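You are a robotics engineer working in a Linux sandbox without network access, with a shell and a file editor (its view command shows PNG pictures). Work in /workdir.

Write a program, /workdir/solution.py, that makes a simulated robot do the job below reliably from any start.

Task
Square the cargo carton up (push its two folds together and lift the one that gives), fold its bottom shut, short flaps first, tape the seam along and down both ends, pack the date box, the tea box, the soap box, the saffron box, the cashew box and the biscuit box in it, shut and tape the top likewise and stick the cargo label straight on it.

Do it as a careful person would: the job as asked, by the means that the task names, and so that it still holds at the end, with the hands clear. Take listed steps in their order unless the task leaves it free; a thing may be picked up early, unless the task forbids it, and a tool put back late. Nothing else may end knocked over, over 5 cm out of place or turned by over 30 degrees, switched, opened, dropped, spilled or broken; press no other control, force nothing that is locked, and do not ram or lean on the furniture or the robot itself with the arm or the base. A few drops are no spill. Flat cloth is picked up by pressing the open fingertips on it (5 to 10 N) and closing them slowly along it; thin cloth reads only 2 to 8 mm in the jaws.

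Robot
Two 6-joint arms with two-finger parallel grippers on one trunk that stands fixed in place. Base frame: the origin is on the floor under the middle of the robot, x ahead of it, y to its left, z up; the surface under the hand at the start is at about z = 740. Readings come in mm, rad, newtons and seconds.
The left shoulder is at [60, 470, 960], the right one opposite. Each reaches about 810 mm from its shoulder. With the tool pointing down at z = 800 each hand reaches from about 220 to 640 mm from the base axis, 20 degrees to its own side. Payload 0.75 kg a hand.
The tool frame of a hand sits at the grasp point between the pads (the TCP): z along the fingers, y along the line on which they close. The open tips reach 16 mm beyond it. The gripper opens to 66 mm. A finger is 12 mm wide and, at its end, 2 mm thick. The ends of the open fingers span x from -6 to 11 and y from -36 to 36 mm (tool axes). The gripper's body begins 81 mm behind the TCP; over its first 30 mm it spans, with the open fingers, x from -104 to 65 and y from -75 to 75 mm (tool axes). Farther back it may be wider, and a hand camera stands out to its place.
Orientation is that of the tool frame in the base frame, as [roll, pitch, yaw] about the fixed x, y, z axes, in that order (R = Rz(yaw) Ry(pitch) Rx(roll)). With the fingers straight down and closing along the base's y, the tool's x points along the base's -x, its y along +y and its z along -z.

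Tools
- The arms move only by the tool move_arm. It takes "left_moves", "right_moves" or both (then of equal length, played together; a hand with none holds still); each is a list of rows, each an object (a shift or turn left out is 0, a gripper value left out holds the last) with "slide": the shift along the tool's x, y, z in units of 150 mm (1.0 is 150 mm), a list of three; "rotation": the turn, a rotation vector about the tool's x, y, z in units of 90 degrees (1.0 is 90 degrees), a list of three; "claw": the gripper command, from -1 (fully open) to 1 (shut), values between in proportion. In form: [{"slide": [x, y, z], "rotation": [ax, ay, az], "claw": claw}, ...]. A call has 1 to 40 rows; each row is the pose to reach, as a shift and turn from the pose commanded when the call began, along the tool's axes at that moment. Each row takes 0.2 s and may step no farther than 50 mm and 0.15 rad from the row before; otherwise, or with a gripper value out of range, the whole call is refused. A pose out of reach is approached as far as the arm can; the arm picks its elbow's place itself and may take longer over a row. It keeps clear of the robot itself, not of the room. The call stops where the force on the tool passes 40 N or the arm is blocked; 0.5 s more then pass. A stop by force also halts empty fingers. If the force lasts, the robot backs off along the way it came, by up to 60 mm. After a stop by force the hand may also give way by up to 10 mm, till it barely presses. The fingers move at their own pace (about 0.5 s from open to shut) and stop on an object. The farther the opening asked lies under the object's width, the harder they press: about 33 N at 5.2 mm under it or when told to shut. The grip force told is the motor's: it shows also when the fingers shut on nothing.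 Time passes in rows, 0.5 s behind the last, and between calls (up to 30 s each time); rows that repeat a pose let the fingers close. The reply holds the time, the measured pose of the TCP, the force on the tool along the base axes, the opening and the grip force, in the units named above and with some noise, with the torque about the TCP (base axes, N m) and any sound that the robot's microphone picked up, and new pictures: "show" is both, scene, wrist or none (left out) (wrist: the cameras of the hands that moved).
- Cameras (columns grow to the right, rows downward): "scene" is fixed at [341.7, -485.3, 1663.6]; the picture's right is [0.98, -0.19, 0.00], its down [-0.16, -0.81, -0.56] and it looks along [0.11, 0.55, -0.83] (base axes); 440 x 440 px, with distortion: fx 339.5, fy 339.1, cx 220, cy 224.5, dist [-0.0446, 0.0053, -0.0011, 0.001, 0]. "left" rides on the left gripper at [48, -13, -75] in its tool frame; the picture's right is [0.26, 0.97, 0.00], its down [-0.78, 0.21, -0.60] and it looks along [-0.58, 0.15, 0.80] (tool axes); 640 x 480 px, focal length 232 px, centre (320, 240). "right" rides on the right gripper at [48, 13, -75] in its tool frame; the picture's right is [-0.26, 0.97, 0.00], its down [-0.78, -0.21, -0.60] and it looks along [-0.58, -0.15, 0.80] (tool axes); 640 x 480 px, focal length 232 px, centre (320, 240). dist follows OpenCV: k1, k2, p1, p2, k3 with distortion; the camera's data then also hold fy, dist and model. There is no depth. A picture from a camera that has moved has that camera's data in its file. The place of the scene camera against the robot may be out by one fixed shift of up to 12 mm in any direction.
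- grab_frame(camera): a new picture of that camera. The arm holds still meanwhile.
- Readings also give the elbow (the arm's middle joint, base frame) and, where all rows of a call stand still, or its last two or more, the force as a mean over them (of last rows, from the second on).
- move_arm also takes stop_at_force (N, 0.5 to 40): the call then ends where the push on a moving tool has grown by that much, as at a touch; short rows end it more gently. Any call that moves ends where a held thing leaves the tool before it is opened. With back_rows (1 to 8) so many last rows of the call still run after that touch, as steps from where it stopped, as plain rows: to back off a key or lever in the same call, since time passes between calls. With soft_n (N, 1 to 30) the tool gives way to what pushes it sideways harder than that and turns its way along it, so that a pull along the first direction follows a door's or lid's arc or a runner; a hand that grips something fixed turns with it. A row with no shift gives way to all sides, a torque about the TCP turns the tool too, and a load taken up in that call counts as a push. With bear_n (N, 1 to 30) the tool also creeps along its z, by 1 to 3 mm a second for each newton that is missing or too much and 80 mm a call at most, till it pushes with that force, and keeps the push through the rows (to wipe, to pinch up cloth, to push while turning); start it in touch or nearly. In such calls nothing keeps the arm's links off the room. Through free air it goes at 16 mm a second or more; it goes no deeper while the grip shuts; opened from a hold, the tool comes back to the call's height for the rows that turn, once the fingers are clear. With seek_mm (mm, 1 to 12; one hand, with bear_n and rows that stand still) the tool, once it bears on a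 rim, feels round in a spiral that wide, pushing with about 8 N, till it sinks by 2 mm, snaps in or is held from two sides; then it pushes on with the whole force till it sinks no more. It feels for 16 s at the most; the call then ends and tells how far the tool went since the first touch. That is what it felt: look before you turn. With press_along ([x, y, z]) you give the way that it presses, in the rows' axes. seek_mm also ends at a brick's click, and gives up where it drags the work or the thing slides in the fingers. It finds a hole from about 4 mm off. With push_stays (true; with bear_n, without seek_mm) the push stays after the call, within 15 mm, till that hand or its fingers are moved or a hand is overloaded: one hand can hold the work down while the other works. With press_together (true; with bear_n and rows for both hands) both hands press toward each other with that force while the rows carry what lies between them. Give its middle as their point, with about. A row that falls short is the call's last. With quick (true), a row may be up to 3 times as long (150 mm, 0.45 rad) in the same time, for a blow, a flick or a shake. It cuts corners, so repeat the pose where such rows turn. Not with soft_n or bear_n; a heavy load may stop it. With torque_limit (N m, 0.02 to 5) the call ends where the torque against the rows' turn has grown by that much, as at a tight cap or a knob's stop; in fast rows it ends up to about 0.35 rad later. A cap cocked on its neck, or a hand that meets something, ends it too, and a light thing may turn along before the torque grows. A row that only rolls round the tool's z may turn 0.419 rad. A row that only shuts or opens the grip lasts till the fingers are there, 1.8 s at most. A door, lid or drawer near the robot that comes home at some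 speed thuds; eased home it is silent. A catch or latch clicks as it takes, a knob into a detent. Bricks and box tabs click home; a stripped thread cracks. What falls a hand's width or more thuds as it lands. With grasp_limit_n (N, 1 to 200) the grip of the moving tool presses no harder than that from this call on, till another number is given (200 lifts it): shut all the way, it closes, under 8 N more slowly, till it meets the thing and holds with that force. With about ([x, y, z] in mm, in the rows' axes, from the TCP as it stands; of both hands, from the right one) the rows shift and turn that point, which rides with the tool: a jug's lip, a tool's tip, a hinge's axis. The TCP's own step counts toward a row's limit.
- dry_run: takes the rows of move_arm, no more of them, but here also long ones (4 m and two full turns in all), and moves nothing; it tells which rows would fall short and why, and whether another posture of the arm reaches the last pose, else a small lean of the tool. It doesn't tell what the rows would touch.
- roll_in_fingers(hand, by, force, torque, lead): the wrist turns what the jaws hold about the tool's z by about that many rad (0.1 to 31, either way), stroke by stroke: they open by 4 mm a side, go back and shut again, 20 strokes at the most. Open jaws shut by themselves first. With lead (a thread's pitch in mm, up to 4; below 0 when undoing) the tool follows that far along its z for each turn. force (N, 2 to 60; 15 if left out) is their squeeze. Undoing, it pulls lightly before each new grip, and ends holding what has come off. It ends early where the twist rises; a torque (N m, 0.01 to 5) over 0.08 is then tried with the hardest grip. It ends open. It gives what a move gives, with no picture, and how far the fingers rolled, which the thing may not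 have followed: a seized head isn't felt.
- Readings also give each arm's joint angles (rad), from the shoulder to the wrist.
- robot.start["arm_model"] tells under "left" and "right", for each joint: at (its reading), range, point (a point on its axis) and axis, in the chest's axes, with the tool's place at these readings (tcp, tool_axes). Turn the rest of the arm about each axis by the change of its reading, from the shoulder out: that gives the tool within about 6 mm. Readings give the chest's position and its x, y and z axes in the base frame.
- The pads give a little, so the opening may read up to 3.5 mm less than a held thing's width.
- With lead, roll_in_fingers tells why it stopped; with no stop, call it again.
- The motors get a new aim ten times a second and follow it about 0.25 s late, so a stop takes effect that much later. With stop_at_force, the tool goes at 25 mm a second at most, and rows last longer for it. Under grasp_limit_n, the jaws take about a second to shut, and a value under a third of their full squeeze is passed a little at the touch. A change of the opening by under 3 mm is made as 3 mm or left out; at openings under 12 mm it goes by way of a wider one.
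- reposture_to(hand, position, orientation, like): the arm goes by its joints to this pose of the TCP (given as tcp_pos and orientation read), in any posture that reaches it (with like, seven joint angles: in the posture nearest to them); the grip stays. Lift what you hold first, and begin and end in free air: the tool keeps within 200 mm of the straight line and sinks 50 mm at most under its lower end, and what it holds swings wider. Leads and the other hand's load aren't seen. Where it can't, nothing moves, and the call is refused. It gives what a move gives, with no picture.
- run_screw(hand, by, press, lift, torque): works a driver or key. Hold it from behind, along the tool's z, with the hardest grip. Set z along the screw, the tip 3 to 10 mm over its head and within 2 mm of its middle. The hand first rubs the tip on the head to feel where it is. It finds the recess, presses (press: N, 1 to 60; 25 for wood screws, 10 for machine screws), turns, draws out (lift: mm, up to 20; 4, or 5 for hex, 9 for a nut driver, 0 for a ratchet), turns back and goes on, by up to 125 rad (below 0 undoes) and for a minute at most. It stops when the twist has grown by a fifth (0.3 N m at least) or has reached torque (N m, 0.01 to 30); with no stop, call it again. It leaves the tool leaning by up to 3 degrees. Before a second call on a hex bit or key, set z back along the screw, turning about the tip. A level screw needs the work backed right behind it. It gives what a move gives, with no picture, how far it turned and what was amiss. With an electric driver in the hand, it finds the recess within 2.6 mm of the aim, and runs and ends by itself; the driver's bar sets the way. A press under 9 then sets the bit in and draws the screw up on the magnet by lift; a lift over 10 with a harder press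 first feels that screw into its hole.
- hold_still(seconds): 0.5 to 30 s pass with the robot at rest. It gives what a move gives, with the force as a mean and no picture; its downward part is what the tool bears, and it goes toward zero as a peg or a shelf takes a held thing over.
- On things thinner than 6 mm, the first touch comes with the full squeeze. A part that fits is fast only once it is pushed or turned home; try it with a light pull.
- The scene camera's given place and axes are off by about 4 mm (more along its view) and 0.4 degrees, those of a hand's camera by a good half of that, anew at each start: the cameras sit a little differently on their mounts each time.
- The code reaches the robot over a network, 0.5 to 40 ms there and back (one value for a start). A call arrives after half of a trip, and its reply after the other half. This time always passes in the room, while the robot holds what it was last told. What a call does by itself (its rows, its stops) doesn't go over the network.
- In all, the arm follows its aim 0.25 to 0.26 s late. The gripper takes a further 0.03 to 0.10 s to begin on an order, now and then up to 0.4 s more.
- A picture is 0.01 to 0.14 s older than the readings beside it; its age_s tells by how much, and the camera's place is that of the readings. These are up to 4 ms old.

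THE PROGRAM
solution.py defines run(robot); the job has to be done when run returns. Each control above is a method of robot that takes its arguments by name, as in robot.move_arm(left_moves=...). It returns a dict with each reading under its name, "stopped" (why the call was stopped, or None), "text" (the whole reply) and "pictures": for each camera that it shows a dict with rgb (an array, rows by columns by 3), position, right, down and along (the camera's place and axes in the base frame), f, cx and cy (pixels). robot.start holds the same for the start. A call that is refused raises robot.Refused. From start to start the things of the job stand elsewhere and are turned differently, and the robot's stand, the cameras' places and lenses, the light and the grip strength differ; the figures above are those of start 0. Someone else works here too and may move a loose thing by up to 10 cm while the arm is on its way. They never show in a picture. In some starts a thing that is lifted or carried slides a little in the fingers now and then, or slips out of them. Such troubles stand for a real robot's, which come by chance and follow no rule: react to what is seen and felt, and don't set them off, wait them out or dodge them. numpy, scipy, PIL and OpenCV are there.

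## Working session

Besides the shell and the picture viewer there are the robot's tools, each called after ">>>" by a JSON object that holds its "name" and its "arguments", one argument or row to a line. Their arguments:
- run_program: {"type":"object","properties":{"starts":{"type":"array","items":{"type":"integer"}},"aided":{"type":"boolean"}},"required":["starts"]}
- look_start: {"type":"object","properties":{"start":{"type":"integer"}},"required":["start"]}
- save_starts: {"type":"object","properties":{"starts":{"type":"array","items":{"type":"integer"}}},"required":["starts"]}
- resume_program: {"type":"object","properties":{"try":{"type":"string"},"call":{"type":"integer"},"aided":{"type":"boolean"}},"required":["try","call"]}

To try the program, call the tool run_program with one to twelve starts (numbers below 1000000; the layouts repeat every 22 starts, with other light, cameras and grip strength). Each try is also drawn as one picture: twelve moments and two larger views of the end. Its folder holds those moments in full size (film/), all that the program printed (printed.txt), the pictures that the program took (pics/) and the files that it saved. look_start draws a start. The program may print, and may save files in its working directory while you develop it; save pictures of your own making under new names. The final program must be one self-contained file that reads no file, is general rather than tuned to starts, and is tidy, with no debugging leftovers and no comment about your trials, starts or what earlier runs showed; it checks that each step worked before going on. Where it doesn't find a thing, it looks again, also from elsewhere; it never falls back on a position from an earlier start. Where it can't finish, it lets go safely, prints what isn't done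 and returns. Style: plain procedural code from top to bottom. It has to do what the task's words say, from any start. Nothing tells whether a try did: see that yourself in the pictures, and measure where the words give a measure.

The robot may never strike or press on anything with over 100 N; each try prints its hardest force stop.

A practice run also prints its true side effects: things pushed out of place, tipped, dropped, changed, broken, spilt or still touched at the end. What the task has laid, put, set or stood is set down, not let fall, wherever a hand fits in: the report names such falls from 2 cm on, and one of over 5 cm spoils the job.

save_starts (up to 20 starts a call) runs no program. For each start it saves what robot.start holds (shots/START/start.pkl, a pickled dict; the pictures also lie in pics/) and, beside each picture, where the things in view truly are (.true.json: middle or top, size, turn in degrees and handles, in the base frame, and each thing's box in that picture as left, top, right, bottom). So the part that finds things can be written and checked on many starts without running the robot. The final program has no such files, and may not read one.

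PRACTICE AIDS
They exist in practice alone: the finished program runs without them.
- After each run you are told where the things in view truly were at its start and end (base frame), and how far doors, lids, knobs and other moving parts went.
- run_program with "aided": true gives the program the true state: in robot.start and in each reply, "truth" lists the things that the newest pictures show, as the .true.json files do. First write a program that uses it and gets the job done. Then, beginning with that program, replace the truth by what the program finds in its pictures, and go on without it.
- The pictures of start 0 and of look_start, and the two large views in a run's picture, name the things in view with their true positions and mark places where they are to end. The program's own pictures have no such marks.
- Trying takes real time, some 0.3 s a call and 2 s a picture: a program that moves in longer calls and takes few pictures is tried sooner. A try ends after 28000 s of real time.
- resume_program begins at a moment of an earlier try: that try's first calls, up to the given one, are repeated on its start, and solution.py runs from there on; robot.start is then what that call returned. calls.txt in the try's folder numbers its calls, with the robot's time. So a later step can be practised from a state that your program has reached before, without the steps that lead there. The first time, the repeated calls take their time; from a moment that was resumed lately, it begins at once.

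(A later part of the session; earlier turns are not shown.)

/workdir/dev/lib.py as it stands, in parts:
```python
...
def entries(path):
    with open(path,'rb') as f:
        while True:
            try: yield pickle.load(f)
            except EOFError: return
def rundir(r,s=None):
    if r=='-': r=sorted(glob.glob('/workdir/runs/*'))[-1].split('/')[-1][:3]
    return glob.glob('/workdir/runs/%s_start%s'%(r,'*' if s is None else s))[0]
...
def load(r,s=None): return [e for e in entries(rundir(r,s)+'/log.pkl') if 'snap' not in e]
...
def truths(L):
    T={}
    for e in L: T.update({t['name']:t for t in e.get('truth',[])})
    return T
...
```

```bash
cd /workdir && cat src/p1.py src/p2.py
```

```text
"""Sets up, packs, tapes and labels the cargo carton.

Lengths are in mm, angles in degrees, forces in N, all in the base frame unless said otherwise.
A pose is (point, axes, push): where the tool is to be and the force that it is to exert there.
A block is (middle, axes, half sizes); every thing is modelled as a list of blocks.
The carton's frame has x along the seam and z towards the flaps that are being worked on.
Its sides are numbered 0 (end at +x), 1 (long, at +y), 2 (end at -x) and 3 (long, at -y).
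"""
import math

import cv2
import numpy as np
from scipy.optimize import least_squares
from scipy.spatial.transform import Rotation

HANDS = ('left', 'right')
TABLE = 740.0
UP = np.array([0.0, 0.0, 1.0])
NO_PUSH = np.zeros(3)

LINK = {}      # the robot and its last reply
ARM = {}       # for each hand: what it was told, where it is meant to be, what it carries
CAL = {'left': np.zeros(12), 'right': np.zeros(12), 'scene': np.zeros(6)}  # joint and camera offsets
CAST = {'left': (0, 0), 'right': (0, 0), 'scene': (0, 0)}                  # colour cast of each camera
ROOM = {}      # the blocks that the arms keep clear of, by name
PLACE = {}     # x, y and heading of the loose things
LIE = {}       # for a thing that does not lie flat, the number of the way that it lies
CARTON = {}    # middle, axes, skew and flap angles of the carton
GUN = {}       # roller and axes of the tape gun in the right tool's frame


# ---------------------------------------------------------------- geometry

def sin(angle):
    return math.sin(math.radians(angle))


def cos(angle):
    return math.cos(math.radians(angle))


def atan2(y, x):
    return math.degrees(math.atan2(y, x))


def wrap(angle, period=360):
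    return (angle + period / 2) % period - period / 2


def norm(v):
    return float(np.linalg.norm(v))


def unit(v):
    return np.asarray(v, float) / norm(v)


def rx(a):
    return np.array([[1, 0, 0], [0, cos(a), -sin(a)], [0, sin(a), cos(a)]])


def ry(a):
    return np.array([[cos(a), 0, sin(a)], [0, 1, 0], [-sin(a), 0, cos(a)]])


def rz(a):
    return np.array([[cos(a), -sin(a), 0], [sin(a), cos(a), 0], [0, 0, 1]])


def turn(vector):
    return Rotation.from_rotvec(np.radians(vector)).as_matrix()


def turn_of(axes):
    return np.degrees(Rotation.from_matrix(axes).as_rotvec())


def heading(axes):
    return atan2(axes[1, 0], axes[0, 0])


def frame(z, x):
    """Axes with this z, and with x as near to the given one as can be."""
    z = unit(z)
    x = unit(x - z * np.dot(x, z))
    return np.column_stack([x, np.cross(z, x), z])


def tilted(azimuth, tilt, roll=0.0):
    """A tool that points down and by tilt towards the azimuth."""
    return rz(azimuth) @ ry(180 - tilt) @ rz(roll)


def at(point, axes, spot=(0, 0, 0), push=NO_PUSH):
    """The pose that puts a spot of the tool on a point."""
    return np.asarray(point, float) - axes @ np.asarray(spot, float), axes, np.asarray(push, float)


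def moved(pose, shift):
    return pose[0] + shift, pose[1], NO_PUSH


def between(a, b, share):
    axes = a[1] @ turn(turn_of(a[1].T @ b[1]) * share)
    return a[0] + (b[0] - a[0]) * share, axes, a[2] + (b[2] - a[2]) * share


def steps_between(a, b, step, swing):
    return max(1, math.ceil(max(norm(b[0] - a[0]) / step, norm(turn_of(a[1].T @ b[1])) / swing, norm(b[2] - a[2]) / 2)))


def block(middle, axes, half):
    return np.asarray(middle, float), axes, np.asarray(half, float)


def placed(blocks, place):
    """Blocks given round a point of the table, put at (x, y, heading)."""
    axes = rz(place[2])
    return [(axes @ c + [place[0], place[1], TABLE], axes @ R, half) for c, R, half in blocks]


def distances(points, blocks):
    """How far each point is from the nearest block; below zero inside."""
    c, R, half = (np.array(x) for x in zip(*blocks))
    d = np.abs(np.einsum('nbi,bij->nbj', points[:, None] - c, R)) - half
    return (np.linalg.norm(np.maximum(d, 0), axis=2) + np.minimum(d.max(2), 0)).min(1)


def need(condition, trouble):
    if not condition:
        raise RuntimeError(trouble)


def cheapest(places, near, cost, scale):
    """The place for which its cost and its distance from near, counted in scales, are least together."""
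    best = (np.inf, near)
    for place in sorted(places, key=lambda place: norm(place - near)):
        if norm(place - near) / scale < best[0]:
            best = min(best, (cost(place) + norm(place - near) / scale, place), key=lambda x: x[0])
    return best[1]


# ---------------------------------------------------------------- the arms' kinematics

MIRROR = {'left': -1.0, 'right': 1.0}
SHOULDER = {'left': np.array([60.0, 470, 960]), 'right': np.array([60.0, -470, 960])}
UPPER_ARM, FOREARM, HAND = np.array([59.55, 0, 300]), 300.0, 199.7
EASY_REACH = 593.0   # from shoulder to wrist
TIP = (2, 0, 16)
LIMITS = np.array([[-174, 174], [-103, 69], [12, 177], [-174, 174], [-104, 125], [-174, 174]])
JOINT_COST = np.array([1.5, 1.5, 1.2, 0.5, 0.7, 0.3])


def chain(hand, q):
    """Elbow, wrist, tool point and tool axes."""
    s = MIRROR[hand]
    elbow = SHOULDER[hand] + rz(s * q[0]) @ ry(q[1]) @ UPPER_ARM
    fore = rz(s * q[0]) @ ry(q[1] + q[2])
    wrist = elbow + fore[:, 2] * FOREARM
    axes = fore @ rz(s * q[3]) @ ry(q[4]) @ rz(s * q[5])
    return elbow, wrist, wrist + axes[:, 2] * HAND, axes


def forward(hand, q):
    return chain(hand, q)[2:] + (NO_PUSH,)


def eased(hand, pose):
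    """The pose, leaned a little about the hand's working point if the arm would have to stretch for it."""
    pivot, wrist = pose[0] + pose[1] @ ARM[hand]['pivot'], pose[0] - pose[1][:, 2] * HAND
    excess = norm(wrist - SHOULDER[hand]) - EASY_REACH
    if excess <= 0:
        return pose
    axis = np.cross(unit(wrist - SHOULDER[hand]), wrist - pivot)
    change = turn(unit(axis) * min(math.degrees(0.88 * excess / norm(axis)), 10))
    return pivot + change @ (pose[0] - pivot), change @ pose[1], pose[2]


def postures(hand, pose):
    """All joint angles that reach a pose."""
    s, upper, pose = MIRROR[hand], norm(UPPER_ARM), eased(hand, pose)
    w = pose[0] - pose[1][:, 2] * HAND - SHOULDER[hand]
    c = (w @ w - upper ** 2 - FOREARM ** 2) / (2 * upper * FOREARM)
    if abs(c) > 1:
        return []
    bend, crank = math.degrees(math.acos(c)), atan2(UPPER_ARM[0], UPPER_ARM[2])
    q0 = s * atan2(w[1], w[0])
    q1 = atan2(math.hypot(w[0], w[1]), w[2]) - atan2(FOREARM * sin(bend), upper + FOREARM * c) - crank
    q2 = bend + crank
    M = (rz(s * q0) @ ry(q1 + q2)).T @ pose[1]
    both = [np.array([q0, q1, q2, s * atan2(f * M[1, 2], f * M[0, 2]), f * atan2(math.hypot(M[0, 2], M[1, 2]), M[2, 2]),
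                      s * atan2(f * M[2, 1], -f * M[2, 0])]) for f in (1, -1)]
    return [q for q in both if np.all(q >= LIMITS[:, 0]) and np.all(q <= LIMITS[:, 1])]


def follow(hand, q, poses):
    """The joint angles along the poses, going on from q; None if the arm cannot follow."""
    run = []
    for pose in poses:
        options = [pose[3]] if len(pose) > 3 else postures(hand, pose)
        options = [o for o in options if np.abs(o - q).max() < 80]
        if not options:
            return None
        q = min(options, key=lambda o: np.abs(o - q).sum())
        run.append(q)
    return np.array(run)


def strain(run):
    """How far a run of joint angles gets into the straight wrist, the straight elbow or the joints' ends."""
    near_end = np.maximum(LIMITS[:, 0] + 10 - run, run - LIMITS[:, 1] + 10).max()
    return max(0, near_end) + max(0, 16 - np.abs(run[:, 4]).min()) + max(0, 28 - run[:, 2].min())


def best_run(hand, poses):
    """Cost and joint angles of the easiest way to follow the poses."""
    best = (np.inf, None)
    for q in postures(hand, poses[0]):
        run = follow(hand, q, poses)
        if run is not None:
            now = ARM[hand]['q']
            cost = np.abs(q - now) @ JOINT_COST / 60 + (q[4] * now[4] < 0) + 2 * strain(run)
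            best = min(best, (cost, run), key=lambda x: x[0])
    return best


def jacobian(hand, q):
    s = MIRROR[hand]
    elbow, wrist, point, axes = chain(hand, q)
    waist = rz(s * q[0])
    fore = waist @ ry(q[1] + q[2])
    ways = [s * UP, waist[:, 1], waist[:, 1], s * fore[:, 2], (fore @ rz(s * q[3]))[:, 1], s * axes[:, 2]]
    pivots = [SHOULDER[hand], SHOULDER[hand], elbow, wrist, wrist, wrist]
    return np.column_stack([np.r_[np.cross(a, point - o) / 1000, a] for a, o in zip(ways, pivots)])


def corrected(hand, q, point, axes, offsets):
    """Where something on the hand truly is, given where the motors put it and the joints' offsets."""
    read, true = forward(hand, q), forward(hand, q + offsets[:6])
    change = true[1] @ read[1].T
    return true[0] + change @ (point - read[0]), change @ axes


# ---------------------------------------------------------------- moving the soft arms

STIFFNESS = np.radians([90, 250, 220, 70, 70, 30])          # N m per degree
SAG = np.array([0, 0.117, 0.127, 0.57, 0.32, 0.3])          # degrees per N m of the arm's own weight
RUB = np.array([0.28, 0.12, 0.13, 0.11, 0.145, 0.28])       # degrees lost to friction
RUB_LOADED = np.array([0.03, 0.062, 0.068, 0.14, 0.05, 0])  # more of that per N m


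def joints(hand):
    return np.degrees(np.delete(np.array(LINK['reply'][hand + '_joint angles'], float), 2))


def read_pose(hand):
    reply = LINK['reply']
    return at(reply[hand + '_tcp_pos'], Rotation.from_euler('xyz', reply[hand + '_orientation']).as_matrix())


def pose_of(hand):
    return at(*corrected(hand, joints(hand), *read_pose(hand)[:2], CAL[hand]))


def aim_of(hand):
    return ARM[hand]['aim']


def missed(hand):
    return norm(pose_of(hand)[0] - aim_of(hand)[0])


def gap_of(hand):
    return LINK['reply'][hand + '_finger_gap']


def own_weight(hand, q, J):
    elbow, wrist, point, axes = chain(hand, q)
    torque = np.zeros(6)
    for where, mass, n in ((elbow, 0.92, 2), (wrist, 0.84, 3), (wrist + axes @ [-7, 0, 100], 0.9, 6)):
        weight = -9.81 * mass * UP
        torque[:n] += (J.T @ np.r_[weight, np.cross((where - point) / 1000, weight)])[:n]
    return torque


def resync(hand):
    """Go on from where the hand is, and tell the commanded pose from the load on its motors."""
    q, reply = joints(hand), LINK['reply']
    J = jacobian(hand, q)
    give = SAG * own_weight(hand, q, J) + J.T @ np.r_[reply[hand + '_wrist_force'], reply[hand + '_moment']] / STIFFNESS
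    ARM[hand].update(sent=at(*corrected(hand, q, *read_pose(hand)[:2], -give)), aim=pose_of(hand), q=q + CAL[hand][:6], asked=q - give,
                     way=np.zeros(6), lost=True, anchored=False)


def motor_pose(hand, q, pose):
    """The command that gets the tool to a pose in spite of offsets, sag, load and friction."""
    arm, J = ARM[hand], jacobian(hand, q)
    lift = arm['weight'] * UP
    effort = J.T @ np.r_[pose[2] + lift, np.cross(pose[1] @ arm['lever'] / 1000, lift)]
    weight = own_weight(hand, q, J)
    asked = q - CAL[hand][:6] + effort / STIFFNESS - SAG * weight
    arm.update(way=np.clip(arm['way'] + (asked - arm['asked']) / 0.17, -1, 1), asked=asked, q=q, aim=pose[:3])
    return forward(hand, asked + arm['way'] * (RUB + RUB_LOADED * np.abs(weight - 0.7 * effort)))


def anchor(hand):
    """After a move through free air, put the miss down to the commanded pose."""
    arm = ARM[hand]
    if arm['anchored']:
        return
    gain = 1.0 if arm['lost'] else 0.65
    read, meant = read_pose(hand), forward(hand, arm['q'] - CAL[hand][:6])
    arm.update(sent=at(arm['sent'][0] + gain * (read[0] - meant[0]), turn(gain * turn_of(read[1] @ meant[1].T)) @ arm['sent'][1]),
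               asked=arm['asked'] + gain * (joints(hand) + CAL[hand][:6] - arm['q']), lost=False, anchored=True)


def row_for(hand, pose, gap):
    point, axes = ARM[hand]['sent'][:2]
    row = {'slide': list(axes.T @ (pose[0] - point) / 150), 'rotation': list(turn_of(axes.T @ pose[1]) / 90)}
    if gap is not None:
        row['claw'] = float(np.clip(1 - gap / 33, -1, 1))
    return row


def play(paths, gaps=None, free=False, **options):
    """Send the hands along equally long lists of poses. Returns False if the robot cut the move short."""
    count = len(next(iter(paths.values())))
    gaps = {hand: gap if isinstance(gap, list) else [gap] * count for hand, gap in {**dict.fromkeys(paths), **(gaps or {})}.items()}
    runs = {hand: follow(hand, ARM[hand]['q'], path) for hand, path in paths.items()}
    need(all(run is not None for run in runs.values()), 'a pose is out of reach')
    rows, last = [], {hand: ARM[hand]['sent'] for hand in paths}
    for i in range(count):
        goal = {hand: motor_pose(hand, runs[hand][i], paths[hand][i]) for hand in paths}
        n = max(steps_between(last[hand], goal[hand], 49, 8.4) for hand in paths)
        rows += [(i, {hand: between(last[hand], goal[hand], (k + 1) / n) for hand in paths}) for k in range(n)]
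        last = goal
    for first in range(0, len(rows), 40):
        part = rows[first:first + 40]
        moves = {hand + '_moves': [row_for(hand, row[hand], gaps[hand][i]) for i, row in part] for hand in paths}
        reply = LINK['reply'] = LINK['robot'].move_arm(**moves, **options)
        for hand in paths:
            ARM[hand].update(sent=part[-1][1][hand], anchored=False)
        if reply['stopped'] or 'out of reach' in reply['text']:
            for hand in HANDS:
                if hand in paths:
                    resync(hand)
                elif reply['stopped']:
                    ARM[hand]['sent'] = read_pose(hand)
            if 'left the tool' not in (reply['stopped'] or '') or any(len(ARM[hand]['held']) for hand in paths):
                return False
            i = part[int(reply['stopped'].split('row ')[1].split()[0]) - 1][0]
            return play({hand: paths[hand][i:] for hand in paths}, {hand: gaps[hand][i:] for hand in paths}, free, **options)
    if free:
        for hand in paths:
            anchor(hand)
    return True


def glide_both(stations, gaps=None, step=12, free=False):
    """Move in straight lines; the hands pass each station, a dict of poses, together."""
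    now = {hand: aim_of(hand) for hand in stations[0]}
    paths = {hand: [] for hand in now}
    for station in stations:
        n = max(steps_between(now[hand], station[hand], step, 5.7) for hand in now)
        for hand in now:
            paths[hand] += [between(now[hand], station[hand], (k + 1) / n) for k in range(n)]
        now = station
    return play(paths, gaps, free)


def glide(hand, *poses, gap=None, step=12, free=False):
    return glide_both([{hand: pose} for pose in poses], {hand: gap}, step, free)


def grip(hand, gap, **options):
    return play({hand: [aim_of(hand)] * 4}, {hand: gap}, **options)


def wait(seconds):
    LINK['reply'] = LINK['robot'].hold_still(seconds=seconds)


def settle(*hands):
    """Trim out what is left of the miss of hands that are in free air."""
    for _ in range(2):
        off = [hand for hand in hands if norm(pose_of(hand)[0] - aim_of(hand)[0]) > 2
< truncated lines 387-568 >
...], -1) * view['focus'] + view['centre'], -1e4)


def sample(image, pixels):
    """The image at these pixels, zero outside it."""
    flat = np.clip(pixels, -1e4, 1e4).astype(np.float32).reshape(-1, 2)
    padded = np.vstack([flat, np.zeros((256 - len(flat) % 256, 2), np.float32)]).reshape(-1, 256, 2)
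    values = cv2.remap(image.astype(np.float32, copy=False), padded[..., 0], padded[..., 1], cv2.INTER_LINEAR)
    return values.reshape((-1,) + image.shape[2:])[:len(flat)].reshape(pixels.shape[:-1] + image.shape[2:])


def blacked_out(view, shapes):
    """The view without what it shows of the shapes, each given by points on its skin."""
    keep = np.ones_like(view['light'])
    for points in shapes:
        pixels = project(view, points)
        pixels = pixels[np.abs(pixels).max(1) < 5000].astype(np.int32)
        if len(pixels):
            cv2.fillConvexPoly(keep, cv2.convexHull(pixels), 0)
    return dict(view, light=view['light'] * keep, sat=view['sat'] * keep, colours={})


def without_loads(view):
    shell = np.array([unit(np.array(way) - 1.0) for way in np.ndindex(3, 3, 3) if way != (1, 1, 1)])
    return blacked_out(view, [pose_of(hand)[0] + pose_of(hand)[1] @ ball[:3] + ball[3] * shell
                              for hand in HANDS for ball in ARM[hand]['held']])


def look(hand, eye, target, across=(0, 0, 0)):
    """Take a picture of target from eye, or near it, aiming just past the fingers; its rows run along across."""
    mount, past_fingers = (48, 13 * MIRROR[hand], -75), frame((-0.12, 0, 1), (1, 0, 0))
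    for nearer, higher in ((0, 0), (0, 40), (50, 0), (50, 60), (110, 60), (110, 130)):
        spot = eye + nearer * unit(SHOULDER[hand] - eye) + higher * UP
        poses = [at(spot, frame(target - spot, (1, 0.01, 0)) @ rz(roll) @ past_fingers.T, mount) for roll in range(0, 360, 15)]
        options = [best_run(hand, [pose]) + (pose,) for pose in poses]
        for _, run, pose in sorted(options, key=lambda x: x[0] + 6 * norm(np.cross(x[2][1][:, 1], across))):
            if run is not None and strain(run) == 0 and room_for(hand, run[0], 66) > 22:
                travel(hand, pose, gap=None if len(ARM[hand]['held']) else 66)
                return shoot(hand)
    return []


# ---------------------------------------------------------------- fitting models to pictures

def on_blocks(blocks, marks, shift=0):
    """The points of marks: rows of block number, place in the block, way along its edge, way outwards."""
    c, R, half = (np.array(x)[marks[:, 0].astype(int)] for x in zip(*blocks))
    return c + np.einsum('nij,nj->ni', R, marks[:, 1:4] * half + shift)


def covered(blocks, eye, points, within=np.inf):
    """Whether a block lies on the ray from eye through each point, within so many times the point's distance."""
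    hit = np.zeros(len(points), bool)
    for c, R, half in blocks:
        start, way = (eye - c) @ R, (points - eye) @ R + 1e-9
        a, b = (-half - start) / way, (half - start) / way
        enter, leave = np.minimum(a, b).max(1), np.maximum(a, b).min(1)
        hit |= (enter < leave) & (enter > 0) & (enter < within)
    return hit


def outline(blocks, eye, spacing):
    """Marks on the outline of the blocks as seen from eye."""
    marks = []
    for number, (c, R, half) in enumerate(blocks):
        seen_from = (eye - c) @ R
        for k in np.flatnonzero(half >= 4):
            i, j = (k + 1) % 3, (k + 2) % 3
            for si, sj in ((1, 1), (1, -1), (-1, 1), (-1, -1)):
                if (si * seen_from[i] > half[i]) != (sj * seen_from[j] > half[j]):
                    n = max(2, int(2 * half[k] / spacing))
                    edge = np.zeros((n, 10))
                    edge[:, [0, 1 + i, 1 + j, 4 + k, 7 + i, 7 + j]] = number, si, sj, 1, si, sj
                    edge[:, 1 + k] = (2 * np.arange(n) + 1) / n - 1
                    marks.append(edge)
    marks = np.vstack(marks)
    return marks[~covered(blocks, eye, on_blocks(blocks, marks, marks[:, 7:] * 2.5))]


def outline_pixels(view, cam, blocks, spacing):
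    """The outline's marks, their pixels and the outward directions there."""
    marks = outline(blocks, cam[0], spacing)
    pixels, along, out = (project(view, on_blocks(blocks, marks, shift), cam) for shift in (0, marks[:, 4:7], marks[:, 7:]))
    normals = (along - pixels)[:, ::-1] * [1, -1]
    normals *= np.sign(((out - pixels) * normals).sum(1))[:, None] / (np.linalg.norm(normals, axis=1, keepdims=True) + 1e-9)
    return marks, pixels, normals


def find_edges(view, cam, blocks, masks, reach, spacing):
    """For each mark of the outline, the nearest change from the inside to the outside colour within reach."""
    marks, pixels, normals = outline_pixels(view, cam, blocks, spacing)
    offsets = np.arange(-reach - 5, reach + 5.1)
    inner, outer = (sample(mask, pixels[:, None] + offsets[:, None] * normals[:, None]) for mask in masks)
    n = len(offsets) - 10
    score = np.minimum(sum(inner[:, k:k + n] for k in (1, 2, 3)), sum(outer[:, k:k + n] for k in (7, 8, 9))) / 3
    best = np.argmax(score - 0.15 * np.abs(offsets[5:-5]) / reach, 1)
    found = score[np.arange(len(best)), best] > 0.7
    marks, normals, pixels = marks[found], normals[found], (pixels + normals * offsets[5 + best][:, None])[found]
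    fine = np.arange(-4.5, 4.6, 0.5)
    shades = sample(view['soft'], pixels[:, None] + fine[:, None] * normals[:, None])
    change = np.maximum(np.einsum('nkc,nc->nk', np.diff(shades, axis=1), shades[:, -3:].mean(1) - shades[:, :3].mean(1)), 0) ** 3
    return marks, normals, pixels + normals * ((change @ (fine[1:] - 0.25)) / (change.sum(1) + 1e-9))[:, None]


def fit(views, model, guess, doubt, masks, reaches, spacing=8.0, cameras=None):
    """The values near guess for which the blocks of model(values) have the outline that the views show."""
    guess, doubt = np.array(guess, float), np.array(doubt, float)
    if not views:
        return guess
    fixed = [camera(view) for view in views]
    cameras = cameras or (lambda values: fixed)
    sides = [masks(view) for view in views]
    change = np.zeros(len(guess))
    for reach in reaches:
        values = guess + change * doubt
        edges = [find_edges(view, cam, model(values), side, reach, spacing) for view, cam, side in zip(views, cameras(values), sides)]

        def misses(trial):
            blocks = model(guess + trial * doubt)
            miss = np.concatenate([((project(view, on_blocks(blocks, marks), cam) - pixels) * normals).sum(1)
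                                   for view, cam, (marks, normals, pixels) in zip(views, cameras(guess + trial * doubt), edges)])
            return np.r_[np.sign(miss) * np.sqrt(np.log1p((miss / (0.15 * reach + 0.3)) ** 2)) / 2, trial]

        change = least_squares(misses, change, max_nfev=12).x
    return guess + change * doubt


def agreement(views, blocks, masks, spacing=8.0):
    """The share of the outline that the views bear out, of all that they show of it."""
    right = wrong = 0
    for view in views:
        inside, outside = masks(view)
        _, pixels, normals = outline_pixels(view, camera(view), blocks, spacing)
        inner, outer = pixels - 3.5 * normals, pixels + 3.5 * normals
        right += np.minimum(sample(inside, inner), sample(np.maximum(outside, 0.6 * (1 - inside)), outer)).sum()
        wrong += np.maximum(sample(outside - colour(view, 'dark'), inner), sample(inside, outer)).sum()
    return right / (right + wrong + 4)


def search(views, blocks, shade, headings, centre=(520, 0), radius=(380, 760)):
    """The place (x, y, heading) on the table at which the blocks lie most on, and least beside, the shade."""
    extent = max(norm(c[:2]) + norm((np.abs(R) @ half)[:2]) for c, R, half in blocks)
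    cell = 4.0 if extent < 120 else 7.0
    low = min(c[2] - np.abs(R[2]) @ half for c, R, half in blocks)
    high = max(c[2] + np.abs(R[2]) @ half for c, R, half in blocks)
    margin = math.ceil((extent + 20) / cell)

    def grid(middle, cells, z):
        x, y = np.meshgrid(*(m + cell * np.arange(-n, n + 1) for m, n in zip(middle, cells)), indexing='ij')
        return np.stack([x, y, np.full_like(x, z)], -1)

    heights = np.linspace(low + 1, high - 1, 1 + min(3, int((high - low) / 15)))[::-1]
    cells = [int(r / cell) + margin for r in radius]
    plans = []
    for z in heights:
        pixels = [project(view, grid(centre, cells, TABLE + z)) for view in views]
        seen = sum(sample(1 - 0.9 * colour(view, 'dark'), p) for view, p in zip(views, pixels))
        plans.append((sum(sample(shade(view), p) for view, p in zip(views, pixels)) / (seen + 0.3)).astype(np.float32))
    best = (-np.inf, None)
    for angle in headings:
        away = np.array([distances(grid((0, 0), (margin, margin), z).reshape(-1, 3) @ rz(angle), blocks) for z in heights])
        on, beside = away < cell / 2, (away > cell) & (away < 20)
        kernels = (on / on.sum() - 0.5 * beside / beside.sum()).reshape(-1, 2 * margin + 1, 2 * margin + 1).astype(np.float32)
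        score = sum(cv2.filter2D(plan, -1, kernel) for plan, kernel in zip(plans, kernels))[margin:-margin, margin:-margin]
        spot = np.unravel_index(np.argmax(score), score.shape)
        if score[spot] > best[0]:
            best = (score[spot], np.r_[centre + cell * (np.array(spot) + margin - cells), angle])
    return best[1]


# ---------------------------------------------------------------- the things

BOXES = {'date': (100, 55, 36), 'tea': (90, 52, 40), 'soap': (85, 52, 30),
         'saffron': (60, 45, 22), 'cashew': (85, 50, 38), 'biscuit': (95, 48, 35)}
LABEL_HEIGHT = 75.0
LABEL = [block((0, 0, LABEL_HEIGHT), np.eye(3), (57, 38, 0.2))]
FEEDER = [block((26, 0, 37), np.eye(3), (60, 60, 38))]
LEAFLET = [block((66, 0, 133), ry(26.5), (0.5, 210, 148))]
HUB, ROLLER = np.array([125, 26.4, 0]), np.array([230.4, -35, 0])  # from the middle of the gun's handle
HANDLE = [block((0, 0, 0), np.eye(3), (65, 9.5, 15.5))]
ROLL = [block(HUB, rz(a), (53.5, 7, 25)) for a in range(0, 180, 15)]
HUB_FACE = [block(HUB + 24 * UP, rz(a), (37.7, 5, 1)) for a in range(0, 180, 15)]
NOSE = [block((205, -22, 0), rz(-25), (38, 13, 27))]
PLATE = [block((100, 12, -28), np.eye(3), (47, 29, 1))]
GUN_LIES = [(np.eye(3), 29.0), (ry(-21) @ rx(-90), 53.5), (ry(-2) @ rx(180), 29.0)]  # flat, on edge, upside down: axes and hub's height
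LYING = np.array([[0.0, 0, -1], [1, 0, 0], [0, -1, 0]])  # the carton's axes while its bottom faces the robot
FLAT_SKEW = 88.0


def side_of(skew, k):
    """Side k of the carton in its own frame: middle, outward way, half length and half height."""
    s = 1 if k < 2 else -1
    if k % 2:
        out, middle = np.array([0.0, s, 0]), s * 85 * np.array([sin(skew), cos(skew), 0])
    else:
        out, middle = s * np.array([cos(skew), -sin(skew), 0]), np.array([s * 120.0, 0, 0])
    return middle + 1.75 * out, out, (85, 120)[k % 2], (46.8, 50.8)[k % 2]


def carton_blocks(middle, axes, skew, upper=(0, 0, 0, 0), lower=(0, 0, 0, 0)):
    """Walls and flaps; a flap is at 0 degrees in line with its wall and at 90 when shut."""
    blocks = []
    for k in range(4):
        wall, out, length, height = side_of(skew, k)
        along = np.array([-out[1], out[0], 0])
        blocks.append(block(middle + axes @ wall, axes @ np.column_stack([out, along, UP]), (1.75, length, height)))
        for s, angle in ((1, upper[k]), (-1, lower[k])):
            way, face = s * cos(angle) * UP - sin(angle) * out, s * sin(angle) * UP + cos(angle) * out
            flap = wall + s * height * UP + 43 * way + 1.75 * (face - out)
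            blocks.append(block(middle + axes @ flap, axes @ np.column_stack([s * face, along, way]), (1.75, length - 2, 43)))
    return blocks


def lying(x, y, angle, skew):
    """Middle, axes and skew of the carton when it lies on the long wall whose middle is at x, y."""
    axes = rz(angle) @ LYING
    return np.array([x, y, TABLE + 1.75]) - axes @ side_of(skew, 1)[0], axes, skew


def box_blocks(size):
    return [block((0, 0, size[2] / 2), np.eye(3), np.array(size) / 2)]


def flat_blocks(skew):
    return [(c - TABLE * UP, R, half) for c, R, half in carton_blocks(*lying(0, 0, 0, skew))]


def gun_blocks(parts, lie=0):
    """Parts of the gun, given from the point of the table under its hub."""
    axes, height = GUN_LIES[lie]
    return [(axes @ (c - HUB) + height * UP, axes @ R, half) for c, R, half in parts]


def on_table(view):
    """Masks for the inside and outside of anything coloured that stands on the table."""
    return 1 - paint(view, ('table', 'dark')), colour(view, 'table')


def card_on_table(view):
    return colour(view, 'brown'), colour(view, 'table')


def card_in_room(view):
    return colour(view, 'brown'), paint(view, ('table', 'white'))


def red_on_rest(view):
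    return colour(view, 'red'), 1 - colour(view, 'red')


def gun_on_table(view):
    return paint(view, ('red', 'brown')), paint(view, ('table', 'white'))


def white_on_rest(view):
    return colour(view, 'white'), 1 - colour(view, 'white')


def white_on_table(view):
    return colour(view, 'white'), colour(view, 'table')


def share_of(views, colours, points):
    """The share of these points that the views show in the colours, of those that no arm hides."""
    pixels = [project(view, points) for view in views]
    return (sum(sample(paint(view, colours), p).sum() for view, p in zip(views, pixels))
            / (sum(sample(1 - colour(view, 'dark'), p).sum() for view, p in zip(views, pixels)) + 0.1 * len(points)))


def points_of(blocks, heights=(-1, 0, 1), count=5):
    grid = np.array([(x, y, z) for x in np.linspace(-1, 1, count) for y in np.linspace(-1, 1, count) for z in heights])
    return np.vstack([c + (grid * half) @ R.T for c, R, half in blocks])


def find(views, blocks, colours, own, masks, headings, near=None, others=()):
    """How well the views bear a thing out, and its place: looked for at near first, then all round the other blocks."""
    def shade(view):
        return paint(view, colours) - masks(view)[1]

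    best = (0.0, near)
    areas = [] if near is None else [(near[2] + np.arange(-swing, swing + 1, 6), near[:2], (far, far))
                                     for far, swing in ((24, 30), (0, 0), (130, 30))]
    for area in areas + [(headings,)] if views else ():
        hidden = [] if area[1:] else [points_of([(c, R, half + 6)], (-1, 1), 3) for c, R, half in others]
        place = search([blacked_out(view, hidden) for view in views] if hidden else views, blocks, shade, *area)
        place = fit(views, lambda values: placed(blocks, values), place, (10, 10, 10), masks, (10, 5, 3), 5.0)
        found = placed(blocks, place)
        shares = [share_of(views, names, points_of([b], (0, 1), 12)) for b, names in zip(found[:4:3], (colours[:1], colours))]
        score = agreement(views, found, masks, 5.0) * min(1, min(shares) / own)
        best = max((score, place), best, key=lambda x: x[0])
        if score > 0.7:
            break
    return best
```

```bash
cd /workdir && sed -n 385,498p src/p1.py; sed -n 1,72p src/p2.py
```

```text
    for _ in range(2):
        off = [hand for hand in hands if norm(pose_of(hand)[0] - aim_of(hand)[0]) > 2
               or norm(turn_of(pose_of(hand)[1].T @ aim_of(hand)[1])) > 0.6]
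        if not off:
            return
        for hand in off:
            anchor(hand)
        play({hand: [aim_of(hand)] for hand in off}, free=True)


def carry(hand, balls=(), weight=0.0, lever=(0, 0, 0), pivot=TIP):
    """Note what a hand holds: balls (x, y, z, radius) round it, its weight and its working point, in the tool's frame."""
    ARM[hand].update(held=np.array(balls, float).reshape(-1, 4), weight=weight, lever=np.array(lever, float), pivot=pivot)


# ---------------------------------------------------------------- routes clear of the room

GRIPPER = [(0, y, -95, 23) for y in (-58, -29, 0, 29, 58)] + [(-68, 0, -102, 26), (-95, 0, -108, 28), (0, 0, -130, 34),
                                                              (0, 0, -165, 34), (0, 0, -200, 36)]
FINGER = [(2, 1, 11, 6), (2, 3, -4, 9), (1, 5, -22, 13), (8, 9, -44, 14), (-7, 9, -44, 14), (13, 12, -66, 16), (-13, 12, -66, 16)]
BEAM = [block((-15, 0, 808), np.eye(3), (200, 700, 25))] + [block(SHOULDER[hand] - 70 * UP, np.eye(3), (60, 60, 70)) for hand in HANDS]


def balls_of(hand, q, gap):
    """Middles and radii of balls that cover the forearm, the hand and what it holds."""
    elbow, wrist, point, axes = chain(hand, q)
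    fingers = [(x, s * (gap / 2 + y), z, r) for s in (-1, 1) for x, y, z, r in FINGER]
    tool = np.vstack([GRIPPER, (52, 13 * MIRROR[hand], -84, 21), fingers, ARM[hand]['held']])
    forearm = elbow + np.outer(np.linspace(0, 0.88, 8), wrist - elbow)
    return np.vstack([point + tool[:, :3] @ axes.T, forearm]), np.r_[tool[:, 3], np.full(8, 38.0)]


def room_for(hand, q, gap, without=()):
    """The least distance from the arm to the room, its own stand and (unless left out) the other arm."""
    middles, radii = balls_of(hand, q, gap)
    blocks = BEAM + [b for name, thing in ROOM.items() if name not in without for b in thing]
    least = (distances(middles, blocks) - radii).min()
    other = HANDS[hand == 'left']
    if other not in without:
        others, sizes = balls_of(other, ARM[other]['q'], gap_of(other))
        least = min(least, (np.linalg.norm(middles[:, None] - others, axis=2) - radii[:, None] - sizes).min() - 10)
    return least


def joint_line(hand, q0, q1):
    """Poses along a straight line in the joints; the wrist is turned before or after it passes straight."""
    stops = [q0, q1]
    b0, b1 = q0[4] - CAL[hand][4], q1[4] - CAL[hand][4]
    if b0 * b1 < 0:
        a, b = (q0 + (q1 - q0) * np.clip((b0 - np.sign(b0) * e) / (b0 - b1), 0, 1) for e in (10, -10))
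        before, after = max(abs(b0) - 10, 1e-6), max(abs(b1) - 10, 1e-6)
        a[[3, 5]] = b[[3, 5]] = (q0 + (q1 - q0) * before / (before + after))[[3, 5]]
        straight, e = (a + b) / 2, np.sign(b0) * 3.5 * np.eye(6)[4]
        straight[4] = CAL[hand][4]
        stops = [q0, a, straight + e, straight - e, b, q1]
    path = []
    for a, b in zip(stops, stops[1:]):
        poses = [forward(hand, q) for q in np.linspace(a, b, 7)]
        length = max(max(norm(v[0] - u[0]) / 32, norm(turn_of(u[1].T @ v[1])) / 6.3) for u, v in zip(poses, poses[1:]))
        n = max(1, math.ceil(max(6 * length, np.abs(b - a).max() / 11)))
        path += [forward(hand, q) + (q,) for q in np.linspace(a, b, n + 1)[1:]]
    return path


def route(hand, goal, gap):
    """A short path to the joint angles that keeps 30 mm from everything, or as much as its ends allow."""
    start, dice = ARM[hand]['q'], np.random.default_rng(0)
    ends = [(q, room_for(hand, q, gap) - 3) for q in (start, goal)]
    best = (np.inf, None, 0)
    for attempt in range(400):
        spread = min(0.15 + attempt / 150, 1.0)
        shares = ((0.5,), (0.15, 0.85), (0.1,), (0.9,))[attempt % 4] if attempt else ()
        vias = [start + (goal - start) * f + spread * dice.normal([0, -23, 0, 0, 0, 0], [23, 17, 23, 34, 29, 29]) for f in shares]
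        if vias and strain(np.array(vias)) > 0:
            continue
        stops = [start] + vias + [goal]
        path = [pose for a, b in zip(stops, stops[1:]) for pose in joint_line(hand, a, b)]
        short = 0
        for pose in path:
            wanted = min([30] + [room + 0.9 * np.abs(pose[3] - q) @ JOINT_COST for q, room in ends])
            short = max(short, wanted - room_for(hand, pose[3], gap))
            if 10 * short + len(path) >= best[0]:
                break
        else:
            best = (10 * short + len(path), path, short)
        if best[2] == 0 and (attempt == 0 or attempt > 30):
            break
    need(best[2] < 28, 'the %s arm has no free way' % hand)
    return best[1]


def travel(hand, *poses, gap=None):
    """Go through free air to the first pose, in a posture from which the others can be followed."""
    run = best_run(hand, poses)[1]
    need(run is not None, 'a pose is out of the %s arm\'s reach' % hand)
    for _ in range(3):
        if play({hand: route(hand, run[0], max(gap or 0, gap_of(hand)))}, {hand: gap}, free=True):
            return True
        if 'left the tool' in (LINK['reply']['stopped'] or ''):
            return False
    need(norm(pose_of(hand)[0] - poses[0][0]) < 25, 'the %s arm is held up' % hand)
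    return True


def draw_back(hand):
    """Lift a hand off whatever it touches."""
    resync(hand)
    glide(hand, moved(aim_of(hand), 70 * UP - 20 * aim_of(hand)[1][:, 2]))


def park(hand):
    travel(hand, at((300, -430 * MIRROR[hand], 1030), tilted(0, 0)))


# ---------------------------------------------------------------- pictures

# hue, its tolerance, least and most saturation, from the logarithms of red / green and green / blue
COLOURS = {'table': (147, 28, 0.1, 0.4), 'card': (61, 19, 0.19, 0.64), 'tape': (61, 19, 0.54, 1.4), 'brown': (58, 20, 0.19, 1.4),
           'red': (8, 14, 0.5, 9), 'date': (42, 12, 0.33, 1.1), 'tea': (140, 18, 0.45, 9), 'soap': (-17, 15, 0.2, 0.7),
           'saffron': (8, 14, 0.5, 9), 'cashew': (82, 10, 0.6, 9), 'biscuit': (-132, 20, 0.38, 9)}


def ramp(x, zero, one):
    return np.clip((x - zero) / (one - zero), 0, 1)


def view_of(name, picture):
    """A picture with its camera's data and its hue and saturation, freed of the cast that the table shows."""
    soft = cv2.GaussianBlur(picture['rgb'].astype(np.float32), (0, 0), 0.7) + 6
    rg, gb, light = np.log(soft[..., 0] / soft[..., 1]), np.log(soft[..., 1] / soft[..., 2]), soft.max(2) - 6
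    table = (rg < -0.08) & (rg > -0.4) & (gb > -0.05) & (gb < 0.3) & (light > 60)
    if table.sum() > 6000:
        CAST[name] = (np.median(rg[table]) + 0.2, np.median(gb[table]) - 0.13)
        light = light * 130 / np.clip(np.percentile(light[table], 75), 90, 190)
    rg, gb = rg - CAST[name][0], gb - CAST[name][1]
    return {'name': name, 'soft': soft, 'light': light, 'hue': np.degrees(np.arctan2(gb, rg)), 'sat': np.hypot(rg, gb), 'colours': {},
            'eye': np.array(picture['position'], float), 'axes': np.column_stack([picture['right'], picture['down'], picture['along']]),
            'focus': np.array([picture['f'], picture.get('fy', picture['f'])]), 'centre': np.array([picture['cx'], picture['cy']]) - 0.5,
            'lens': np.array(picture.get('dist', np.zeros(5)), float), 'q': joints(name) if name in HANDS else None}


def shoot(*names):
    return [view_of(name, LINK['robot'].grab_frame(camera=name)['pictures'][name]) for name in names]


def colour(view, name):
    """How much each pixel is of a colour, from 0 to 1."""
    known, sat, light = view['colours'], view['sat'], view['light']
    if name not in known:
        if name == 'white':
            known[name] = ramp(sat, 0.15, 0.09) * ramp(light, 95, 135)
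        elif name == 'dark':
            known[name] = ramp(sat, 0.2, 0.13) * ramp(light, 105, 85)
        else:
            hue, tolerance, least, most = COLOURS[name]
            known[name] = (ramp(np.abs(wrap(view['hue'] - hue)), tolerance + 4, tolerance - 4) * ramp(light, 15, 30)
                           * ramp(sat, 0.85 * least, 1.15 * least) * ramp(sat, 1.1 * most, 0.9 * most))
    return known[name]


def paint(view, names):
    return np.minimum(sum(colour(view, name) for name in names), 1).astype(np.float32)


def camera(view, cal=None):
    """The true place and axes of a view's camera."""
    offsets = (cal or CAL)[view['name']]
    eye, axes = view['eye'], view['axes']
    if view['name'] in HANDS:
        eye, axes = corrected(view['name'], view['q'], eye, axes, offsets)
    return eye + axes @ offsets[-6:-3], axes @ turn(offsets[-3:])


def project(view, points, cam=None):
    eye, axes = cam or camera(view)
    c = (points - eye) @ axes
    depth = np.maximum(c[..., 2], 1e-3)
    x, y = c[..., 0] / depth, c[..., 1] / depth
    k1, k2, p1, p2, k3 = view['lens']
    r = np.minimum(x * x + y * y, 2.0)
    grow = 1 + r * (k1 + r * (k2 + r * k3))
    if k1:
        x, y = x * grow + 2 * p1 * x * y + p2 * (r + 2 * x * x), y * grow + p1 * (r + 2 * y * y) + 2 * p2 * x * y
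    return np.where(c[..., 2:] > 15, np.stack([x, y], -1) * view['focus'] + view['centre'], -1e4)
```

```bash
cd /workdir && cat src/p3.py; diff src/p3.py src_104/p3.py
```

```text
# ---------------------------------------------------------------- finding the things

# for each way that a thing may lie: what the pictures show of it, its colours and their least share, its masks and its headings
THINGS = {name: [(box_blocks(size), (name,), 0.14, on_table, range(0, 180, 10)) for size in ((a, b, c), (a, c, b))]
          for name, (a, b, c) in BOXES.items()}
THINGS['gun'] = [(gun_blocks(HANDLE + HUB_FACE), ('red',), 0.6, red_on_rest, range(0, 360, 10)),
                 (gun_blocks(HANDLE + ROLL + NOSE, 1), ('red', 'brown'), 0.4, gun_on_table, range(0, 360, 10)),
                 (gun_blocks(HANDLE + ROLL + NOSE + PLATE, 2), ('red', 'brown'), 0.14, on_table, range(0, 360, 10))]
THINGS['label'] = [(LABEL, ('white',), 0.3, white_on_rest, range(-60, 61, 10))]
THINGS['leaflet'] = [(LEAFLET, ('white',), 0.14, white_on_table, range(-40, 41, 5))]
THINGS['carton'] = [(flat_blocks(FLAT_SKEW), ('brown',), 0.14, card_on_table, range(-50, 51, 3))]
STANCES = [(81, 3, 128, -67, 40, -98), (72, -4, 130, -58, 29, -105), (28, -10, 143, 85, 27, -39), (-36, -31, 149, 56, 89, 14),
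           (31, -15, 147, 88, 26, 90), (-3, 34, 83, 58, 91, 129), (79, 29, 87, -48, 61, 64), (68, 10, 117, -54, 37, 63)]
HAND_DOUBT = [2, 1.5, 1.5, 4, 4, 4, 1.5, 1.5, 1.5, 0.2, 0.2, 0.2]
SCENE_DOUBT = [7, 7, 7, 0.3, 0.3, 0.3]


def beside(place, x, y, z):
    """A point given from a place on the table."""
    return np.array([place[0], place[1], TABLE]) + rz(place[2]) @ [x, y, z]


def blocks_of(name, place):
    lie = LIE.get(name, 0)
    if name == 'gun':
        return placed(gun_blocks(HANDLE + ROLL[::3] + NOSE, lie), place)
    return placed(THINGS[name][lie][0] + (FEEDER if name == 'label' else []), place)


def note_place(name, place):
    PLACE[name], ROOM[name] = np.array(place[:3], float), blocks_of(name, place)


def note_carton(**news):
    CARTON.update(news)
    ROOM['carton'] = carton_blocks(**CARTON)


def calibrate():
    """Work out the offsets of joints and cameras from views of the flat carton."""
    def offsets(values):
        return {'left': values[3:15], 'right': values[15:27], 'scene': values[27:]}

    flat = blocks, _, _, masks, _ = THINGS['carton'][0]
    for hand in HANDS[::-1]:
        park(hand)
    for _ in range(3):
        views = shoot('scene')
        for hand in HANDS:
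            for stance in STANCES:
                play({hand: route(hand, np.array(stance, float), 66)}, {hand: 66}, free=True)
                views += shoot(hand)
            park(hand)
        place = find(views[:1], *flat, find(views[:1], *flat)[1])[1]
        before, after = (find(scene, *flat, place)[1] for scene in (views[:1], shoot('scene')))
        if norm(after - before) > 5:
            continue
        values = fit(views, lambda v: placed(blocks, v), np.r_[place, np.zeros(30)], [30, 30, 6] + 2 * HAND_DOUBT + SCENE_DOUBT,
                     masks, (60, 40, 25, 10, 4, 3), 12.0, lambda v: [camera(view, offsets(v)) for view in views])
        CAL.update(offsets(values))
        for hand in HANDS:
            resync(hand)
        if all(agreement([view for view in views if view['name'] == name], placed(blocks, values), masks) > 0.75 for name in CAL):
            note_place('carton', values)
            return
    need(False, 'the views of the flat carton do not agree')


def sweep(hand, variant=0):
    """Views of the hand's half of the table."""
    views = []
    for x in (260, 440, 620):
        spot = np.array([x, -MIRROR[hand] * (380, 200, 520)[variant], TABLE])
        views += look(hand, spot + [(320 - x) * 0.6, 0, 340], spot, (0, 1, 0))
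    return views


def look_at(hand, name, place):
    """A near view of a thing from above."""
    spot = np.mean([c for c, _, _ in blocks_of(name, place)[:2]], 0)
    towards = (SHOULDER[hand] - spot) * [0.2, 0.2, 0]
    return look(hand, spot + towards + (260 if name == 'gun' else 210) * UP, spot, rz(place[2])[:, 0])


def recognise(name, views, near):
    """Score, place and lie of a thing in the views."""
    others = [b for other in THINGS if other != name for b in ROOM.get(other, ())]
    best = find(views, *THINGS[name][0], near, others) + (0,)
    for lie in range(1, len(THINGS[name])):
        if best[0] < 0.8:
            score, place = find(views, *THINGS[name][lie], near, others)
            best = max(best, (score - 0.05, place, lie), key=lambda x: x[0])
    return best


def locate(name, hand, views=()):
    """Find a thing in the views or, if they are unclear or show it tipped over, in new ones. Tells how far it was off."""
    known, lay = PLACE.get(name), LIE.get(name, 0)
    score, place, lie = recognise(name, views, known)
    finds = [(score if lie == lay else min(score, 0.5), place, lie)]
    for attempt in range(6):
        score, place, LIE[name] = finds[-1]
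        if score > 0.6:
            break
        views = sweep(hand, attempt // 2) + shoot('scene') if attempt % 2 else look_at(hand, name, place)
        finds.append(recognise(name, views, known if attempt % 2 else place))
    score, place, LIE[name] = max(finds, key=lambda x: x[0])
    need(score > 0.42, 'the %s is nowhere to be seen' % name)
    if known is not None:
        place[2] = known[2] + wrap(place[2] - known[2], 180 if name in BOXES else 360)
    note_place(name, place)
    return np.inf if known is None or LIE[name] != lay else norm(place - known)


def come_over(name, paths, gap, leeway=13):
    """Bring the hands to the starts of their paths and look again. Tells whether the thing still lies where it was."""
    for hand, path in paths.items():
        travel(hand, *path, gap=gap)
    hover = aim_of(hand)
    if locate(name, hand, shoot('scene', *paths)) > leeway:
        return False
    PLACE.setdefault(name + ' at first', PLACE[name])
    if aim_of(hand) is not hover:
        travel(hand, *path, gap=gap)
    return missed(hand) < 15


def survey():
    for hand in HANDS:
        ARM[hand] = {}
        carry(hand)
        resync(hand)
    ROOM['table'] = [block((700, 0, TABLE - 20), np.eye(3), (500, 900, 20))]
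    ROOM['unseen'] = [block((700, 0, TABLE), np.eye(3), (500, 900, 80))]
    ROOM['leaflet'] = [block((900, 0, TABLE), np.eye(3), (240, 340, 270))]
    calibrate()
    views = sweep('left') + sweep('right') + shoot('scene')
    score, place = find(views, *THINGS['leaflet'][0])
    if score > 0.35:
        note_place('leaflet', place)
    for name in ('gun', 'label'):
        locate(name, 'right', views)
    park('right')
    for name in BOXES:
        locate(name, 'left', views)
    del ROOM['unseen']


def see_carton(lies=False):
    """Bring the carton's place and skew up to date, searching for it if need be. Tells the angles of the upper flaps."""
    old = dict(CARTON)

    def state(values):
        if lies:
            return dict(old, **dict(zip(('middle', 'axes', 'skew'), lying(*values[:4]))))
        return dict(old, middle=np.r_[values[:2], old['middle'][2]], axes=rz(values[2]), skew=values[3], upper=values[4:])

    def model(values):
        return carton_blocks(**state(values))

    braced = max(old['upper'][0], old['upper'][2], *old['lower']) > 75
    if lies:
        guess, doubt = np.r_[PLACE['carton'], old['skew']], [20, 20, 6, 20]
    else:
        guess = np.r_[old['middle'][:2], heading(old['axes']), 0 if braced else old['skew'], old['upper']]
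        doubt = [20, 20, 6, 1.5 if braced else 6] + [8 if angle < 80 else 1 for angle in old['upper']]

    def fitted(skew=None):
        start = guess.copy()
        if skew is not None:
            start[3] = skew
            shape = [(c - TABLE * UP, R, half) for c, R, half in model(np.r_[0, 0, 0, start[3:]])]
            start[:3] = search(views, shape, lambda view: colour(view, 'brown') - colour(view, 'table'),
                               guess[2] + np.arange(-48, 49, 6), guess[:2], (160, 160))
        values = fit(views, model, start, doubt, card_in_room, (20, 10, 5, 3))
        return agreement(views, model(values), card_in_room), values

    views = [without_loads(view) for view in shoot('scene', *HANDS)]
    for attempt in range(3):
        score, values = fitted()
        if score < 0.75:
            skews = (0, 30, 60, FLAT_SKEW) if lies else (guess[3],)
            score, values = max([(score, values)] + [fitted(skew) for skew in skews], key=lambda x: x[0])
        if score > 0.62:
            PLACE['carton'] = values[:3]
            note_carton(**dict(state(values), upper=old['upper']))
            return values[4:]
        for hand in HANDS:
            if attempt < 2 and not len(ARM[hand]['held']) and not norm(aim_of(hand)[2]):
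                views += map(without_loads, look(hand, old['middle'] + [-100 * attempt, -220 * MIRROR[hand], 300], old['middle']))
    need(False, 'the carton is not to be seen as it should be')


def lack_of_room(hand, poses, gap, without=(), wanted=12):
    """How badly the poses suit an arm: zero if it follows them at ease and keeps clear of the room."""
    run = best_run(hand, poses)[1]
    if run is None:
        return 1000.0
    stretch = max(norm(turn_of(pose[1].T @ eased(hand, pose)[1])) for pose in poses)
    return strain(run) + 2 * stretch + sum(max(0, wanted - room_for(hand, q, gap, without + HANDS)) for q in run)


def crowding(blocks, wanted=15, own='carton'):
    """By how much the blocks of a thing come too near to the other things."""
    others = BEAM + [b for name, thing in ROOM.items() if name not in (own, 'table') for b in thing]
    return max(0, wanted - min(distances(points_of(a, (-1, 1), 3), b).min() for a, b in ((blocks, others), (others, blocks))))


97c97
<     """Find a thing in the views or, if they are unclear or show it tipped over, in new ones. Tells how far it was off."""
---
>     """Find a thing in the views, or else in new ones from nearer and from elsewhere. Tells how far it was off."""
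99,100c99
<     score, place, lie = recognise(name, views, known)
<     finds = [(score if lie == lay else min(score, 0.5), place, lie)]
---
>     finds = [recognise(name, views, known)]
```

```bash
cd /workdir && cat runs/105_start128/out.txt | cut -c1-200 | tail -40; ls runs/105_start128 runs/100_start128
```

```text
0 == survey 0 s
38 gauge [5.7 3.5 0. ]
79 NEED locate/locate/need:2063 the cashew is nowhere to be seen
85 == end 154 s, cpu 25
runs/100_start128:
calls.txt
film.png
out.txt
printed.txt
solution.py

runs/105_start128:
calls.txt
film
film.png
log.pkl
out.txt
pics
printed.txt
solution.py
```

```bash
cd /workdir; cat dev/g.py | head -40; cat > /tmp/a.py <<'E'
exec(open('/workdir/dev/lib.py').read())
L=load('105',128)
for e in entries(rundir('105',128)+'/log.pkl'):
    if 'snap' in e: print('snap',e['snap'])
T=truths(L)
for k,t in T.items(): print(k, {a:b for a,b in t.items() if a in('middle','top','turn','size')})
print([ (e['n'],list(e['cams'])) for e in L if e['cams']])
E
python3 /tmp/a.py
```

```text
import sys; exec(open('/workdir/dev/lib.py').read())
for s in sys.argv[2].split(','):
    L=load(sys.argv[1],s); old=None; print('==',s)
    for e in L:
        for t in e.get('truth',[]):
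            if 'gun' in t['name']:
                v=(tuple(np.round(np.array(t.get('centre'))/3)*3),round(t['yaw']/2)*2,round(t.get('tilt',0)/3)*3)
                if v!=old and e['n']>150 and 'shoot' not in e['tag'] and e['call']=='grab_frame': print(e['n'],e['tag'].split('/')[-2:],np.round(t['centre']),round(t['yaw']),round(t.get('tilt',0)),'lie',e.get('lie',{}).get('gun')); old=v
snap survey
snap end
cargo carton {'size': [240.0, 101.0, 4.0]}
date box {'size': [100.0, 55.0, 36.0]}
cargo carton inside {'top': [339.0, 99.0, 828.0], 'size': [228.0, 158.0]}
tea box {'size': [90.0, 52.0, 40.0]}
soap box {'size': [85.0, 52.0, 30.0]}
saffron box {'size': [60.0, 45.0, 22.0]}
cashew box {'size': [85.0, 50.0, 38.0]}
biscuit box {'size': [95.0, 48.0, 35.0]}
cargo label {'size': [76.0, 114.0, 0.0]}
cargo carton back bottom flap {}
cargo carton back wall {}
cargo carton front bottom flap {}
cargo carton left bottom flap {}
cargo carton left wall {}
cargo carton back top flap {}
cargo carton front top flap {}
label feeder {'size': [120.0, 118.0, 75.0]}
red tape gun {'size': [307.0, 125.0, 58.0]}
cargo carton left top flap {}
cargo carton right bottom flap {}
cargo carton right wall {}
cargo carton right top flap {}
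[(0, ['scene', 'right', 'left']), (3, ['scene']), (5, ['left']), (7, ['left']), (9, ['left']), (11, ['left']), (13, ['left']), (15, ['left']), (17, ['left']), (19, ['left']), (22, ['right']), (24, ['right']), (26, ['right']), (28, ['right']), (30, ['right']), (32, ['right']), (34, ['right']), (36, ['right']), (38, ['scene']), (40, ['left']), (42, ['left']), (44, ['left']), (46, ['right']), (48, ['right']), (50, ['right']), (51, ['scene']), (54, ['left']), (56, ['left']), (58, ['left']), (60, ['left']), (61, ['scene']), (63, ['left']), (65, ['left']), (67, ['left']), (69, ['left']), (70, ['scene']), (72, ['left']), (74, ['left']), (76, ['left']), (78, ['left']), (79, ['scene'])]
```

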